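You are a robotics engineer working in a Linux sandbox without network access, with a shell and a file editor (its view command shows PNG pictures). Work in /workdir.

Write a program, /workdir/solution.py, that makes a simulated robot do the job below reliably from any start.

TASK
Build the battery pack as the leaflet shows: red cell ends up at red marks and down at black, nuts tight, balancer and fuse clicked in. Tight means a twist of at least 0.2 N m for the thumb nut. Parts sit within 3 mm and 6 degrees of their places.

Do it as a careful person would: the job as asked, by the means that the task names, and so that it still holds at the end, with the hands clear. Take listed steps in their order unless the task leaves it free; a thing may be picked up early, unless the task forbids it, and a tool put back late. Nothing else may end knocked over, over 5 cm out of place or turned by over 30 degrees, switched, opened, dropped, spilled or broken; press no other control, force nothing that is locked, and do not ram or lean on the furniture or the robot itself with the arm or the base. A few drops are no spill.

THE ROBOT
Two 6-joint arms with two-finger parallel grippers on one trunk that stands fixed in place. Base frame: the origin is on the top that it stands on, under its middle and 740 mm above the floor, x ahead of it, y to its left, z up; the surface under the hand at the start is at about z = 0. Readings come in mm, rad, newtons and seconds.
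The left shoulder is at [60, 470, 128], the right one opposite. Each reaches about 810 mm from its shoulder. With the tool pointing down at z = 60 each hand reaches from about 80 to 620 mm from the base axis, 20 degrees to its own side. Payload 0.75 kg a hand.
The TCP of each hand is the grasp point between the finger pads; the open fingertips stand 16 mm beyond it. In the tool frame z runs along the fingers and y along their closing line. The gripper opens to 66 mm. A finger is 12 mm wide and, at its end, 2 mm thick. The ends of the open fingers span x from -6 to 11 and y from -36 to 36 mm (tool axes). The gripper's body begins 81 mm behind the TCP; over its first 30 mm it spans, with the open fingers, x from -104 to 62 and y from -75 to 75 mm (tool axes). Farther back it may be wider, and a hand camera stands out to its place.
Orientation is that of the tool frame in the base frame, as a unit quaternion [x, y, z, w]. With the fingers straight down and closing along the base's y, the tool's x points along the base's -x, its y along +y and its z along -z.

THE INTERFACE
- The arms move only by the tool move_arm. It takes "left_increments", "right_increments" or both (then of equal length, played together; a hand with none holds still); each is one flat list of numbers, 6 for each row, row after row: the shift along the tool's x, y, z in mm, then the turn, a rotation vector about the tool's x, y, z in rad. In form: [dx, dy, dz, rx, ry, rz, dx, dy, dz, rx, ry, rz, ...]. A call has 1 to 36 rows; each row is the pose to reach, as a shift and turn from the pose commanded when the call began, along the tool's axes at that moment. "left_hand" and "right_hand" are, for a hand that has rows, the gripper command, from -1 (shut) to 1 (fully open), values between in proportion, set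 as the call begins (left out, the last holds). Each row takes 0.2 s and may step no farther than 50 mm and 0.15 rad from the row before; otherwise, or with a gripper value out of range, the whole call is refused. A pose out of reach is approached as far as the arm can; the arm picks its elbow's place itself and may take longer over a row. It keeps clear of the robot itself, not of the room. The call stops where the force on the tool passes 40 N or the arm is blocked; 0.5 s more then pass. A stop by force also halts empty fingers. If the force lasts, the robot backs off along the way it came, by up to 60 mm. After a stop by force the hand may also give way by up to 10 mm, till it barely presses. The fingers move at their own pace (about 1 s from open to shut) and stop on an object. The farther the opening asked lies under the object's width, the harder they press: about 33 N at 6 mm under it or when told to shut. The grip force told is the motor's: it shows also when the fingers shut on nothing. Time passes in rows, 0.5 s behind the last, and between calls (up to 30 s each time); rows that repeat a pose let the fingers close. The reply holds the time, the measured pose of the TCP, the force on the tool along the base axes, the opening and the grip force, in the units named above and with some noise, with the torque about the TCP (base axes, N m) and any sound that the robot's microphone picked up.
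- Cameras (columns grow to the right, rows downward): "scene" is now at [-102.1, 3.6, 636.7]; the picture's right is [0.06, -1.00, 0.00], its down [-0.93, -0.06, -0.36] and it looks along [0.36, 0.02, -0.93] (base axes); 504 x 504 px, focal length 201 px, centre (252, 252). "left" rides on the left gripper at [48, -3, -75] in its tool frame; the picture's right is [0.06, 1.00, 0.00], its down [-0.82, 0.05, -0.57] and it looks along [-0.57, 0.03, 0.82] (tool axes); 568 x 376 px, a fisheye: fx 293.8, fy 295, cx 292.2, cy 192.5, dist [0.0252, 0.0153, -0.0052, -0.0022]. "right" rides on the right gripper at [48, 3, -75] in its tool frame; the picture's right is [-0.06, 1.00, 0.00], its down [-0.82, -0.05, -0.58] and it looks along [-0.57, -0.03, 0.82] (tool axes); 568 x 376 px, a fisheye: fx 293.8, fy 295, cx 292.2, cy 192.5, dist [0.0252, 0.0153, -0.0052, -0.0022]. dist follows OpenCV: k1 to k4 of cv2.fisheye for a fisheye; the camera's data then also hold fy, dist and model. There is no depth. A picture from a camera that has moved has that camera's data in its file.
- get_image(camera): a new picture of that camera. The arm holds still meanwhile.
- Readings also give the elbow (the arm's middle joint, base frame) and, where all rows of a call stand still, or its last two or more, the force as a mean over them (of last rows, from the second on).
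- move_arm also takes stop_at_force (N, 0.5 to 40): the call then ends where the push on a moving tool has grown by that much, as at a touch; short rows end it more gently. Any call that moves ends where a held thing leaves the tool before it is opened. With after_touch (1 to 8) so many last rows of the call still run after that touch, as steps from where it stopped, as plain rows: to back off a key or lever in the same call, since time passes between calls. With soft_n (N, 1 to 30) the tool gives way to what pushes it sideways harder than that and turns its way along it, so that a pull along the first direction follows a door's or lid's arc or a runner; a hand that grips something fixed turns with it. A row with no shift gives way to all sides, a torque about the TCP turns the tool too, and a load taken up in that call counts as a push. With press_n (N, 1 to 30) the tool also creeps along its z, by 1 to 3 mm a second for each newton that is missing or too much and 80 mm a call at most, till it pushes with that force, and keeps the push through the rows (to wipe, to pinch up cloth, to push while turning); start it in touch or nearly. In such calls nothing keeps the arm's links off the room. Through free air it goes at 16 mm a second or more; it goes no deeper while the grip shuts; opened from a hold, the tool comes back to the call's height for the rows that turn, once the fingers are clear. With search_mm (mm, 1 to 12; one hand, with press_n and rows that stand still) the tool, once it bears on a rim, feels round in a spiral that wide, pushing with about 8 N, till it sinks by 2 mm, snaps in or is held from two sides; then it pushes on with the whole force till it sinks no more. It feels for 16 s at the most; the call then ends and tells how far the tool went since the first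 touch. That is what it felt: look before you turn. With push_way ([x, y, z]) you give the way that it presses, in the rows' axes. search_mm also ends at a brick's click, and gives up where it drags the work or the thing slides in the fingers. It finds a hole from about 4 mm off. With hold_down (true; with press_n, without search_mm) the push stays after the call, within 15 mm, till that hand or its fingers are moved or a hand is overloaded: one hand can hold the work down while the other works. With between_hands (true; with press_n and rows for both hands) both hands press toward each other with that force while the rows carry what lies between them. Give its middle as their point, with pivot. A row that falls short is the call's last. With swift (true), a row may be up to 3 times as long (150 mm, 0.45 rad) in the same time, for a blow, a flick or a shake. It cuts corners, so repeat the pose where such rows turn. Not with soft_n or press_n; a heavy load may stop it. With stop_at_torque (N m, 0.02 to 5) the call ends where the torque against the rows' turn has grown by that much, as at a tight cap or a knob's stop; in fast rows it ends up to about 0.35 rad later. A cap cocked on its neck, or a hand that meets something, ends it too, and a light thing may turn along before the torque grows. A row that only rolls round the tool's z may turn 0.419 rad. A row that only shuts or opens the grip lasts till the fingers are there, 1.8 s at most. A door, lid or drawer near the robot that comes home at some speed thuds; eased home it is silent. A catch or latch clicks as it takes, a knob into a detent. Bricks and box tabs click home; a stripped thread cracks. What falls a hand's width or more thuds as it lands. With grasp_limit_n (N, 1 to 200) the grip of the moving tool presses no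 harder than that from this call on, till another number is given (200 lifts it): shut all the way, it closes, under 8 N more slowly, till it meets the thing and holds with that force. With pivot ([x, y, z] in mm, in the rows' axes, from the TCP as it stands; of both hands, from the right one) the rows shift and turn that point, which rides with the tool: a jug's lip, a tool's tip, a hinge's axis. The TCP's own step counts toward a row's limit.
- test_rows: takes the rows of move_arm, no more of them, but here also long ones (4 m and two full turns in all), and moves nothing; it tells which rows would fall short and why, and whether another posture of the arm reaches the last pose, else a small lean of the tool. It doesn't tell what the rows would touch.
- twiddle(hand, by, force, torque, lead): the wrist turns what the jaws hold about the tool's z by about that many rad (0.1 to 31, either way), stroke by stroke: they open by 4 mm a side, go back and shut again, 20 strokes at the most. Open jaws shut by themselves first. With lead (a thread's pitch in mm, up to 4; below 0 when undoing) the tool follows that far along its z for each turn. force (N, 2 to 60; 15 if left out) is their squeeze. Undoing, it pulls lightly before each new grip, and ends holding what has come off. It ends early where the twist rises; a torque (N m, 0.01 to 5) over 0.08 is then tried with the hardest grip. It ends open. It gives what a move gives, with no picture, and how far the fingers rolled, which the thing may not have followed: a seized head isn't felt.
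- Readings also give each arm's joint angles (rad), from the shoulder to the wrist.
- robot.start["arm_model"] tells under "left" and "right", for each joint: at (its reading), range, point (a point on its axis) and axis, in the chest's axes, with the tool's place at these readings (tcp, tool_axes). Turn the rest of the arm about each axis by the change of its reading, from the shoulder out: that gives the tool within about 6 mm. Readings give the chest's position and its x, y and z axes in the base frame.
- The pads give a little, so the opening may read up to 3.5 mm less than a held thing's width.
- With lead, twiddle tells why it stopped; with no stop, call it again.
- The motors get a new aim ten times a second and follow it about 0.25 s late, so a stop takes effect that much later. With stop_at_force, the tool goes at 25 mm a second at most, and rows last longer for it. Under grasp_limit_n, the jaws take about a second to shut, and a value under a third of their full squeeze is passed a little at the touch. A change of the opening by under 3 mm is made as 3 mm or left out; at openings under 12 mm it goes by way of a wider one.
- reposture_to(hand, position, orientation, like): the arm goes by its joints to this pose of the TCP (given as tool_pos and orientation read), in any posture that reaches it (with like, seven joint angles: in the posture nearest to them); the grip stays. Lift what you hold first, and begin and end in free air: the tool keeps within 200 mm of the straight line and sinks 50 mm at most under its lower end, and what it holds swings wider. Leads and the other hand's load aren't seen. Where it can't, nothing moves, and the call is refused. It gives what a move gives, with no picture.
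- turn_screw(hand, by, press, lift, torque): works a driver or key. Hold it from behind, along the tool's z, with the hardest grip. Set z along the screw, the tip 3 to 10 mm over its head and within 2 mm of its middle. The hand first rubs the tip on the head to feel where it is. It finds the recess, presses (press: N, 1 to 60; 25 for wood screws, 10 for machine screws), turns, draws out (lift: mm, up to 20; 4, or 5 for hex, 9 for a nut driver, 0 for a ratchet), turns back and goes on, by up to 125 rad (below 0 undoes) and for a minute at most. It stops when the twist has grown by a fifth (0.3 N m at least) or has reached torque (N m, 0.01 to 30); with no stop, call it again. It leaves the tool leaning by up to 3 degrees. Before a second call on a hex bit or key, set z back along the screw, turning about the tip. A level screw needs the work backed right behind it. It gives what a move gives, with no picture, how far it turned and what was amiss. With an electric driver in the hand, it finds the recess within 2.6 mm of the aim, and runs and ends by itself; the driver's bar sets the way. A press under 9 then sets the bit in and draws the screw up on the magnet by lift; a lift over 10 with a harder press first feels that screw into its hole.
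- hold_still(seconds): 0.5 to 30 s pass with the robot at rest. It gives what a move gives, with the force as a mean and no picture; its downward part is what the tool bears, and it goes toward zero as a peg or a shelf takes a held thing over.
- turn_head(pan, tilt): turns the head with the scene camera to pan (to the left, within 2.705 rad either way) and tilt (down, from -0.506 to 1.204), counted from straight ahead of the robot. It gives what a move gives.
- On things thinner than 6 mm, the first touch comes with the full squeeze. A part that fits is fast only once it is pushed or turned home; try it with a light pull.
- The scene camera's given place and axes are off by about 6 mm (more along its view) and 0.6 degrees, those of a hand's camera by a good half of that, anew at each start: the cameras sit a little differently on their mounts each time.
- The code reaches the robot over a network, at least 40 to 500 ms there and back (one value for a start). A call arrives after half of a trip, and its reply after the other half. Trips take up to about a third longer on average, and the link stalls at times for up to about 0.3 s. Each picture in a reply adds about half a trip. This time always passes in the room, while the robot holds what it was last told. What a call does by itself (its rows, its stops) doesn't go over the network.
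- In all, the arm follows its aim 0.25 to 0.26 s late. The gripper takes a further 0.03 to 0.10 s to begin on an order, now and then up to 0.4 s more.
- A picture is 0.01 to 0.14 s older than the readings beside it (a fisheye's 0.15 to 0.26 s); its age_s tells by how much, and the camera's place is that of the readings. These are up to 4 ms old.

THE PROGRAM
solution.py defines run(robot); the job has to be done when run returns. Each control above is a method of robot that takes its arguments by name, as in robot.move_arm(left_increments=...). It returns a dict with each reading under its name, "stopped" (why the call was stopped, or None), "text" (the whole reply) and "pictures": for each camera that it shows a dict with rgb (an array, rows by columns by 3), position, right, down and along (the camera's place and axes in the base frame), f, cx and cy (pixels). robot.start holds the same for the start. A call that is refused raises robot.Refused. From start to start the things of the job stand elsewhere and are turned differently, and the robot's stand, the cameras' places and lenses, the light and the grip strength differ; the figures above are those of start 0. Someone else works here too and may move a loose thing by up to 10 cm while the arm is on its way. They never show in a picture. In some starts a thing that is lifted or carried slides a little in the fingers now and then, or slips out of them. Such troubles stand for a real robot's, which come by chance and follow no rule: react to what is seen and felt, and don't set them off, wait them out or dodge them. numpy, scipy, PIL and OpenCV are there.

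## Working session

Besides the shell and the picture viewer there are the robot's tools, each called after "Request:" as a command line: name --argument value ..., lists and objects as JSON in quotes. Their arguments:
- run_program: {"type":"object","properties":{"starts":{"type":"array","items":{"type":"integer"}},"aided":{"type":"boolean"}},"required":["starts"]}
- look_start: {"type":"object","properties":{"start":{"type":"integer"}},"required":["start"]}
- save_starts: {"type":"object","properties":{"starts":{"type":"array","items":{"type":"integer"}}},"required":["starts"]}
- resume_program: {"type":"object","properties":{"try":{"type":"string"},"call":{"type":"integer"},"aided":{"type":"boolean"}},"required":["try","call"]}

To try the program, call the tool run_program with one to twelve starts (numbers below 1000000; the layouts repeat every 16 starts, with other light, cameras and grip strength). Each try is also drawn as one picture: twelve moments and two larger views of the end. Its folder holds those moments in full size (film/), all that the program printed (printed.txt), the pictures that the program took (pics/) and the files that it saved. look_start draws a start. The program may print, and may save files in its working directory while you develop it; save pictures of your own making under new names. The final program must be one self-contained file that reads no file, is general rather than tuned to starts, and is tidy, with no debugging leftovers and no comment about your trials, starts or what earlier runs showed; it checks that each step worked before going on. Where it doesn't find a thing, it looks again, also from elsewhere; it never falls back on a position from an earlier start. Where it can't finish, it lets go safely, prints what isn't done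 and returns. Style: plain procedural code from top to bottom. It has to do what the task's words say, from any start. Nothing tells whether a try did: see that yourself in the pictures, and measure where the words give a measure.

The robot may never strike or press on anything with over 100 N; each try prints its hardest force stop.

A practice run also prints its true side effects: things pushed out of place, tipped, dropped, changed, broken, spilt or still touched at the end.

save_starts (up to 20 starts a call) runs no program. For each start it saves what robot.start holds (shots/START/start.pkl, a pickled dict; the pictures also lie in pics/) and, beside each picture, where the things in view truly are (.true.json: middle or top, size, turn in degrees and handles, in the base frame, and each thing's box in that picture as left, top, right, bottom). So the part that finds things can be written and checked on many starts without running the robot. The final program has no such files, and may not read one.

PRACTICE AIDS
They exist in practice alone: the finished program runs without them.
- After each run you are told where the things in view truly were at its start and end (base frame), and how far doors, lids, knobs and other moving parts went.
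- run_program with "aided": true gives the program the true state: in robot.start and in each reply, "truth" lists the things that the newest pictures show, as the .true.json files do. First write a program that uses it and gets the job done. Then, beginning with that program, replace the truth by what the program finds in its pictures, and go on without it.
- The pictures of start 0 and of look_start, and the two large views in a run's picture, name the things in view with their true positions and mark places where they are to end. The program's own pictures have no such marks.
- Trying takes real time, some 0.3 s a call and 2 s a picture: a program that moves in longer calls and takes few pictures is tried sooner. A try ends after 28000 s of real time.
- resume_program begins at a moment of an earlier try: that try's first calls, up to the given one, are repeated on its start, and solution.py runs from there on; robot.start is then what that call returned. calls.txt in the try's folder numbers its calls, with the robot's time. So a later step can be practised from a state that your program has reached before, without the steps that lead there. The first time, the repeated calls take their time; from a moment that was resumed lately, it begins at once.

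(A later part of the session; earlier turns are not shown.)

Request:
run_program --starts '[0]' --aided true

```text
start 0: the program ran to its end; ended at 34 s after 29 calls; force stops 0; side effects: none; picture: runs/003_start0/film.png
truly, at the start (base frame, mm): pack base middle [205.0, 45.0, 58.0], turned -88.0 degrees; round cell middle [270.0, 328.0, 40.0], turned -113.0 degrees; round cell middle [238.0, 397.0, 40.0], turned -63.0 degrees; round cell middle [198.0, 301.0, 40.0], turned -13.0 degrees; round cell middle [250.0, 280.0, 40.0], turned 37.0 degrees; round cell middle [218.0, 349.0, 40.0], turned 87.0 degrees; round cell middle [290.0, 376.0, 40.0], turned 137.0 degrees; cell frame middle [45.0, 190.0, 12.0], turned -73.0 degrees; clamp bar middle [41.0, -235.0, 5.0], turned -83.0 degrees; cell link middle [148.0, -177.0, 15.0], turned -93.0 degrees; cell link middle [149.0, -249.0, 15.0], turned -89.0 degrees; cell link middle [149.0, -321.0, 15.0], turned -85.0 degrees; thumb nut middle [239.0, -293.0, 15.0], turned -90.0 degrees; thumb nut middle [204.0, -338.0, 15.0], turned -90.0 degrees; balancer module middle [228.0, -173.0, 30.0], turned -90.0 degrees; fuse middle [229.0, -236.0, 26.0], turned -90.0 degrees
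truly, at the end (base frame, mm): pack base middle [205.0, 45.0, 58.0], turned -88.0 degrees; round cell middle [270.0, 328.0, 40.0], turned -113.0 degrees; round cell middle [238.0, 397.0, 40.0], turned -63.0 degrees; round cell middle [198.0, 301.0, 40.0], turned -13.0 degrees; round cell middle [250.0, 280.0, 40.0], turned 37.0 degrees; round cell middle [218.0, 349.0, 40.0], turned 87.0 degrees; round cell middle [290.0, 376.0, 40.0], turned 137.0 degrees; cell frame middle [45.0, 190.0, 12.0], turned -73.0 degrees; clamp bar middle [41.0, -235.0, 5.0], turned -83.0 degrees; cell link middle [148.0, -177.0, 15.0], turned -93.0 degrees; cell link middle [149.0, -249.0, 15.0], turned -89.0 degrees; cell link middle [149.0, -321.0, 15.0], turned -85.0 degrees; thumb nut middle [239.0, -293.0, 15.0], turned -90.0 degrees; thumb nut middle [204.0, -338.0, 15.0], turned -90.0 degrees; balancer module middle [228.0, -173.0, 30.0], turned -90.0 degrees; fuse middle [229.0, -236.0, 26.0], turned -90.0 degrees
49.0, -249.0, 15.0], 'size': [44.0, 16.0, 14.0], 'yaw': -89.0, 'tilt': 0, 'foot_top_z': [8.0, 22.0]}, {'name': 'cell link', 'centre': [149.0, -321.0, 15.0], 'size': [44.0, 16.0, 14.0], 'yaw': -85.0, 'tilt': 0, 'foot_top_z': [8.0, 22.0]}, {'name': 'thumb nut', 'centre': [239.0, -293.0, 15.0], 'size': [26.0, 26.0, 14.0], 'yaw': -90.0, 'tilt': 0, 'foot_top_z': [8.0, 22.0]}, {'name': 'thumb nut', 'centre': [204.0, -338.0, 15.0], 'size': [26.0, 26.0, 14.0], 'yaw': -90.0, 'tilt': 0, 'foot_top_z': [8.0, 22.0]}, {'name': 'balancer module', 'centre': [228.0, -173.0, 30.0], 'size': [44.0, 14.0, 39.0], 'yaw': -90.0, 'tilt': 0, 'foot_top_z': [10.0, 49.0]}, {'name': 'fuse', 'centre': [229.0, -236.0, 26.0], 'size': [29.0, 12.0, 31.0], 'yaw': -90.0, 'tilt': 0, 'foot_top_z': [10.0, 41.0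]}]}
go left [200 340 150] -> [201.0, 343.3, 151.3] [-0.23 -0.23  0.  ] None [] [6.0, -1.2, 1.7] real 1.27
pic cells 2.3
go left [230 340 120] -> [227.3, 340.3, 120.5] [ 0.09  0.28 -0.13] None [] [-5.5, 1.5, -1.4] real 1.3
pic cells2 2.06
go left [200 200 200] -> [202.5, 200.5, 199.7] [0.34 0.11 0.11] None [] [-2.0, 7.1, -3.4] real 1.54
go left [160  45 170] -> [160.4, 46.9, 169.2] [ 0.46 -0.11 -0.23] None [] [-1.7, 11.2, -2.3] real 2.22
pic base1 2.32
go left [190  45 150] -> [188.5, 42.6, 149.2] [-0.34 -0.55  0.06] None [] [-5.7, 9.0, -1.9] real 1.36
pic base2 2.49
go left [160  45  90] -> [162.8, 44.1, 84.6] [1.03 0.46 0.  ] None [] [2.8, -10.3, -0.8] real 1.23
pic base3 2.97
go left [160  45 200] -> [162.0, 46.6, 196.3] [0.34 0.34 0.11] None [] [0.9, -0.3, -3.6] real 1.47
go left [320   0 200] -> [314.5, -1.3, 211.3] [-1.14  0.02 -0.1 ] None [] [-8.4, 15.3, -6.8] real 1.5
pic leaf1 2.36
go left [ 340 -100  200] -> [323.6, -20.0, 208.4] [-1.06  0.02  0.25] None [] [-4.1, 9.7, -2.9] real 1.06
pic leaf2 2.93
go left [250 330 220] -> [249.8, 327.5, 219.1] [-0.23 -0.46 -0.11] None [] [3.2, -4.5, 1.7] real 2.83
go right [ 170 -250  120] -> [171.6, -249.9, 124.4] [ 0.69 -0.57  0.  ] None [] [1.7, 0.2, 3.1] real 1.65
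pic tray1 2.75
go right [ 200 -200   80] -> [195.0, -204.0, 75.6] [-1.15  0.34  0.23] None [] [-3.2, -6.1, -0.1] real 1.34
pic tray2 2.05
go right [ 130 -220   60] -> [135.3, -217.5, 61.5] [ 0.34 -0.23  0.11] None [] [3.3, 6.0, 0.0] real 1.38
pic tray3 2.04
go right [ 210 -300   70] -> [206.8, -298.7, 69.8] [ 0.46  0.34 -0.23] None [] [4.2, 6.5, -0.9] real 1.5
pic tray4 2.28
go right [ 230 -330  220] -> [226.9, -329.2, 215.1] [-0.46  0.57  0.  ] None [] [-1.4, 0.1, -4.5] real 1.29
```

```bash
cd /workdir; ls -R runs/003_start0; cut -c1-700 runs/003_start0/printed.txt | head -70; cat runs/003_start0/calls.txt | cut -c1-200 | head
```

```text
runs/003_start0:
calls.txt
film
film.png
log.pkl
pics
printed.txt
solution.py

runs/003_start0/film:
00_0s.png
01_5s.png
02_5s.png
03_10s.png
04_16s.png
05_16s.png
06_21s.png
07_21s.png
08_27s.png
09_32s.png
10_32s.png
11_34s.png

runs/003_start0/pics:
000_left.json
000_left.png
000_right.json
000_right.png
000_scene.json
000_scene.png
003_scene.json
003_scene.png
005_left.json
005_left.png
007_left.json
007_left.png
011_left.json
011_left.png
013_left.json
013_left.png
016_left.json
016_left.png
019_left.json
019_left.png
022_left.json
022_left.png
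026_right.json
026_right.png
028_right.json
028_right.png
030_right.json
030_right.png
033_right.json
033_right.png
/workdir/runs/003_start0 ['.link', 'solution.py', 'printed.txt', 'pics'] True 3.13.15 (main, Aug  5 2026, 12:25:43) [GCC 15.3.0] 2
['Refused', 'start']
[{'name': 'pack base', 'centre': [205.0, 45.0, 58.0], 'size': [260.0, 110.0, 116.0], 'yaw': -88.0, 'tilt': 0, 'foot_top_z': [0.0, 116.0]}, {'name': 'round cell', 'centre': [270.0, 328.0, 40.0], 'size': [21.0, 21.0, 70.0], 'yaw': -113.0, 'tilt': 0, 'foot_top_z': [5.0, 75.0]}, {'name': 'round cell', 'centre': [238.0, 397.0, 40.0], 'size': [21.0, 21.0, 70.0], 'yaw': -63.0, 'tilt': 180, 'foot_top_z': [5.0, 75.0]}, {'name': 'round cell', 'centre': [198.0, 301.0, 40.0], 'size': [21.0, 21.0, 70.0], 'yaw': -13.0, 'tilt': 0, 'foot_top_z': [5.0, 75.0]}, {'name': 'round cell', 'centre': [250.0, 280.0, 40.0], 'size': [21.0, 21.0, 70.0], 'yaw': 37.0, 'tilt': 180, 'foot_top_z': [5.0, 75.0]}, {'name': 'rou
go left [250 330 220] -> [248.0, 327.3, 218.0] [-0.23 -0.34  0.11] None [] [4.2, -4.9, 2.7] real 1.49
time_s: 2.1
left_tool_pos: [248.0, 327.3, 218.0]
left_orientation: [-0.001, 1.0, -0.002, 0.003]
left_contact_force: [4.2, -4.9, 2.7]
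left_wrist_torque: [0.04, -0.13, 0.11]
left_finger_gap: 65.9
left_grasp_force: 0.0
left_joint angles: [0.649, -0.41, 0.0, 2.012, 0.0, 1.534, 0.649]
left_elbow: [7.8, 509.1, 426.9]
right_tool_pos: [336.9, -100.0, 214.8]
right_orientation: [-0.004, 1.0, -0.01, -0.008]
right_contact_force: [0.4, 1.8, 0.4]
right_wrist_torque: [0.0, 0.07, 0.0]
right_finger_gap: 65.9
right_grasp_force: 0.0
right_joint angles: [0.929, 0.387, 0.0, 1.08, 0.002, 1.698, 0.918]
right_elbow: [160.8, -335.1, 382.9]
left joints allow a turn about the tool's z of: [3.665, -2.269]
chest position: [0.0, 0.1, 128.0]
chest axes: [[1.0, 0.0, 0.0], [0.0, 1.0, 0.0], [0.0, 0.0, 1.0]]
head pan, tilt: [0.063, 1.201]
{'stopped': None, 'time_s': 2.1, 'left_tool_pos': [248.0, 327.3, 218.0], 'left_orientation': [-0.001, 1.0, -0.002, 0.003], 'left_contact_force': [4.2, -4.9, 2.7], 'left_wrist_torque': [0.04, -0.13, 0.11], 'left_finger_gap': 65.9, 'left_grasp_force': 0.0, 'left_joint angles': [0.649, -0.41, 0.0, 2.012, 0.0, 1.534, 0.649], 'left_elbow': [7.8, 509.1, 426.9], 'right_tool_pos': [336.9, -100.0, 214.8], 'right_orientation': [-0.004, 1.0, -0.01, -0.008], 'right_contact_force': [0.4, 1.8, 0.4], 'right_wrist_torque': [0.0, 0.07, 0.0], 'right_finger_gap': 65.9, 'right_grasp_force': 0.0, 'right_joint angles': [0.929, 0.387, 0.0, 1.08, 0.002, 1.698, 0.918], 'right_elbow': [160.8, -335.1, 382.9], "left jo
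go right [ 230 -330  220] -> [231.7, -327.9, 219.5] [ 0.46 -0.34  0.  ] None [] [3.4, 5.3, 2.6] real 1.8
pic scene 1.48
taken
{'stopped': None, 'taken': '', 'truth': [{'name': 'pack base', 'centre': [205.0, 45.0, 58.0], 'size': [260.0, 110.0, 116.0], 'yaw': -88.0, 'tilt': 0, 'foot_top_z': [0.0, 116.0]}, {'name': 'round cell', 'centre': [270.0, 328.0, 40.0], 'size': [21.0, 21.0, 70.0], 'yaw': -113.0, 'tilt': 0, 'foot_top_z': [5.0, 75.0]}, {'name': 'round cell', 'centre': [238.0, 397.0, 40.0], 'size': [21.0, 21.0, 70.0], 'yaw': -63.0, 'tilt': 180, 'foot_top_z': [5.0, 75.0]}, {'name': 'round cell', 'centre': [198.0, 301.0, 40.0], 'size': [21.0, 21.0, 70.0], 'yaw': -13.0, 'tilt': 0, 'foot_top_z': [5.0, 75.0]}, {'name': 'round cell', 'centre': [250.0, 280.0, 40.0], 'size': [21.0, 21.0, 70.0], 'yaw': 37.0, 'tilt': 180, '
go left [200 340 150] -> [201.0, 343.3, 151.3] [-0.23 -0.23  0.  ] None [] [6.0, -1.2, 1.7] real 1.27
pic cells 2.3
go left [230 340 120] -> [227.3, 340.3, 120.5] [ 0.09  0.28 -0.13] None [] [-5.5, 1.5, -1.4] real 1.3
pic cells2 2.06
go left [200 200 200] -> [202.5, 200.5, 199.7] [0.34 0.11 0.11] None [] [-2.0, 7.1, -3.4] real 1.54
go left [160  45 170] -> [160.4, 46.9, 169.2] [ 0.46 -0.11 -0.23] None [] [-1.7, 11.2, -2.3] real 2.22
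pic base1 2.32
go left [190  45 150] -> [188.5, 42.6, 149.2] [-0.34 -0.55  0.06] None [] [-5.7, 9.0, -1.9] real 1.36
pic base2 2.49
go left [160  45  90] -> [162.8, 44.1, 84.6] [1.03 0.46 0.  ] None [] [2.8, -10.3, -0.8] real 1.23
pic base3 2.97
go left [160  45 200] -> [162.0, 46.6, 196.3] [0.34 0.34 0.11] None [] [0.9, -0.3, -3.6] real 1.47
go left [320   0 200] -> [314.5, -1.3, 211.3] [-1.14  0.02 -0.1 ] None [] [-8.4, 15.3, -6.8] real 1.5
pic leaf1 2.36
go left [ 340 -100  200] -> [323.6, -20.0, 208.4] [-1.06  0.02  0.25] None [] [-4.1, 9.7, -2.9] real 1.06
pic leaf2 2.93
go left [250 330 220] -> [249.8, 327.5, 219.1] [-0.23 -0.46 -0.11] None [] [3.2, -4.5, 1.7] real 2.83
go right [ 170 -250  120] -> [171.6, -249.9, 124.4] [ 0.69 -0.57  0.  ] None [] [1.7, 0.2, 3.1] real 1.65
pic tray1 2.75
go right [ 200 -200   80] -> [195.0, -204.0, 75.6] [-1.15  0.34  0.23] None [] [-3.2, -6.1, -0.1] real 1.34
pic tray2 2.05
go right [ 130 -220   60] -> [135.3, -217.5, 61.5] [ 0.34 -0.23  0.11] None [] [3.3, 6.0, 0.0] real 1.38
pic tray3 2.04
go right [ 210 -300   70] -> [206.8, -298.7, 69.8] [ 0.46  0.34 -0.23] None [] [4.2, 6.5, -0.9] real 1.5
pic tray4 2.28
go right [ 230 -330  220] -> [226.9, -329.2, 215.1] [-0.46  0.57  0.  ] None [] [-1.4, 0.1, -4.5] real 1.29
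1 2.1 s move_arm
2 4.6 s move_arm
3 4.8 s get_image
4 6.4 s move_arm
5 6.5 s get_image
6 8.2 s move_arm
7 8.3 s get_image
8 10.3 s move_arm
9 12.2 s move_arm
10 12.4 s get_image
```

View /workdir/runs/003_start0/film.png

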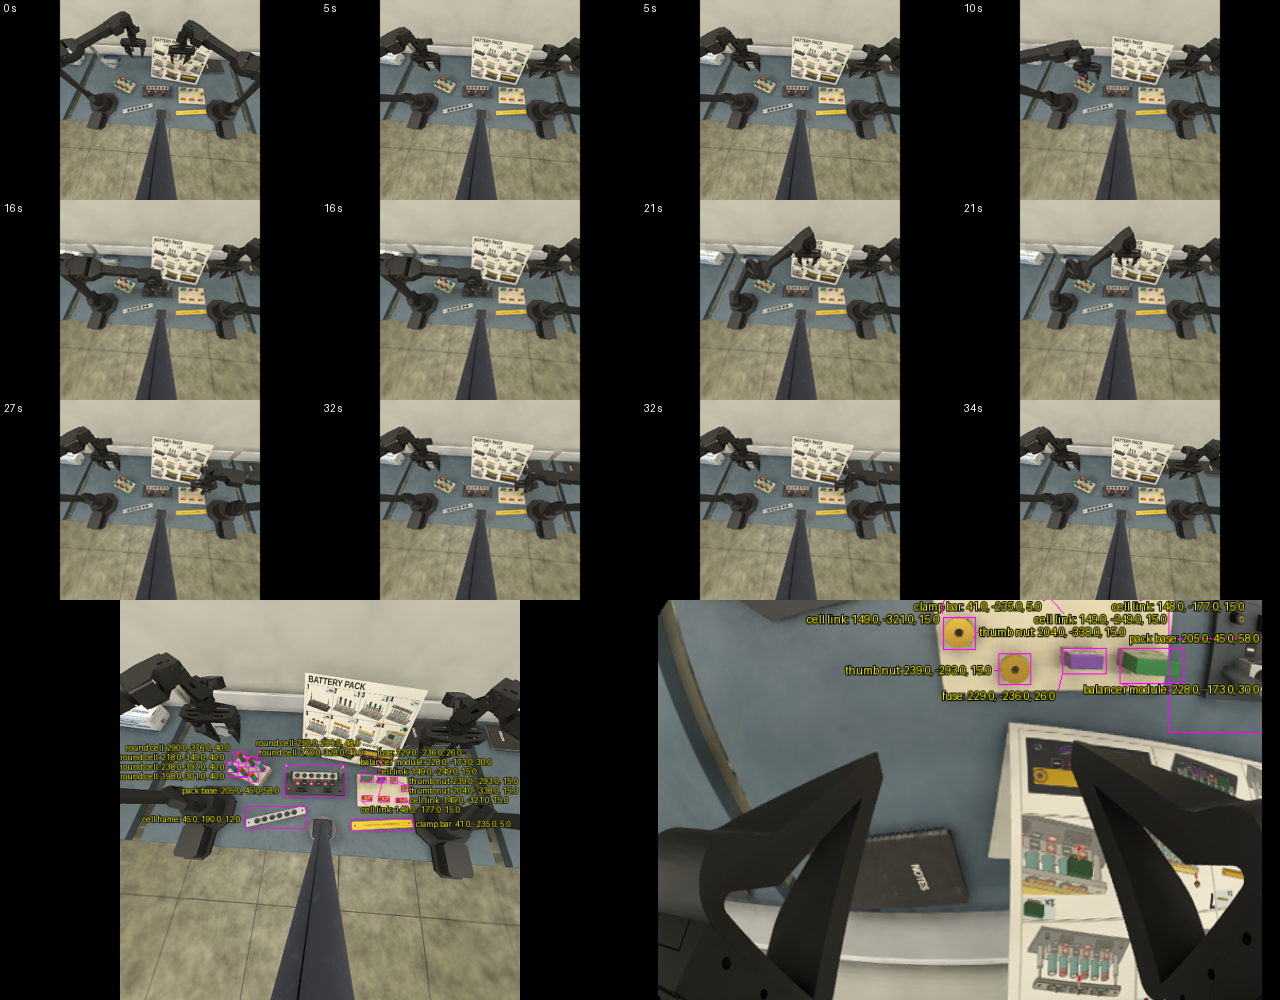

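```bash
cd /workdir; cat > mont.py <<'EOF'
import sys
from PIL import Image, ImageDraw
def mont(files,out,scale=1.7,cols=2,rot=True,crop=None):
    ims=[]
    for f in files:
        im=Image.open(f).convert('RGB')
        if rot and 'scene' not in f: im=im.rotate(180)
        if crop: im=im.crop(crop)
        im=im.resize((int(im.width*scale),int(im.height*scale)),Image.BICUBIC)
        ImageDraw.Draw(im).text((4,4),f.split('/')[-1],fill=(255,255,0))
        ims.append(im)
    w=max(i.width for i in ims);h=max(i.height for i in ims)
    W=Image.new('RGB',(w*cols,h*((len(ims)+cols-1)//cols)))
    for k,i in enumerate(ims): W.paste(i,((k%cols)*w,(k//cols)*h))
    W.save(out)
if __name__=='__main__':
    run,out,scale,cols=sys.argv[1:5]
    import glob
    files=[]
    for a in sys.argv[5:]:
        files+=sorted(glob.glob(f'{run}/pics/{int(a):03d}_*.png'))
    mont(files,out,float(scale),int(cols))
EOF
python3 mont.py runs/003_start0 v/a.png 1.7 2 5 7 11 13; python3 mont.py runs/003_start0 v/b.png 3 1 16;  python3 mont.py runs/003_start0 v/c.png 2.5 1 19 22; python3 mont.py runs/003_start0 v/d.png 1.7 2 26 28 30 33
```

```text
(no output)
```

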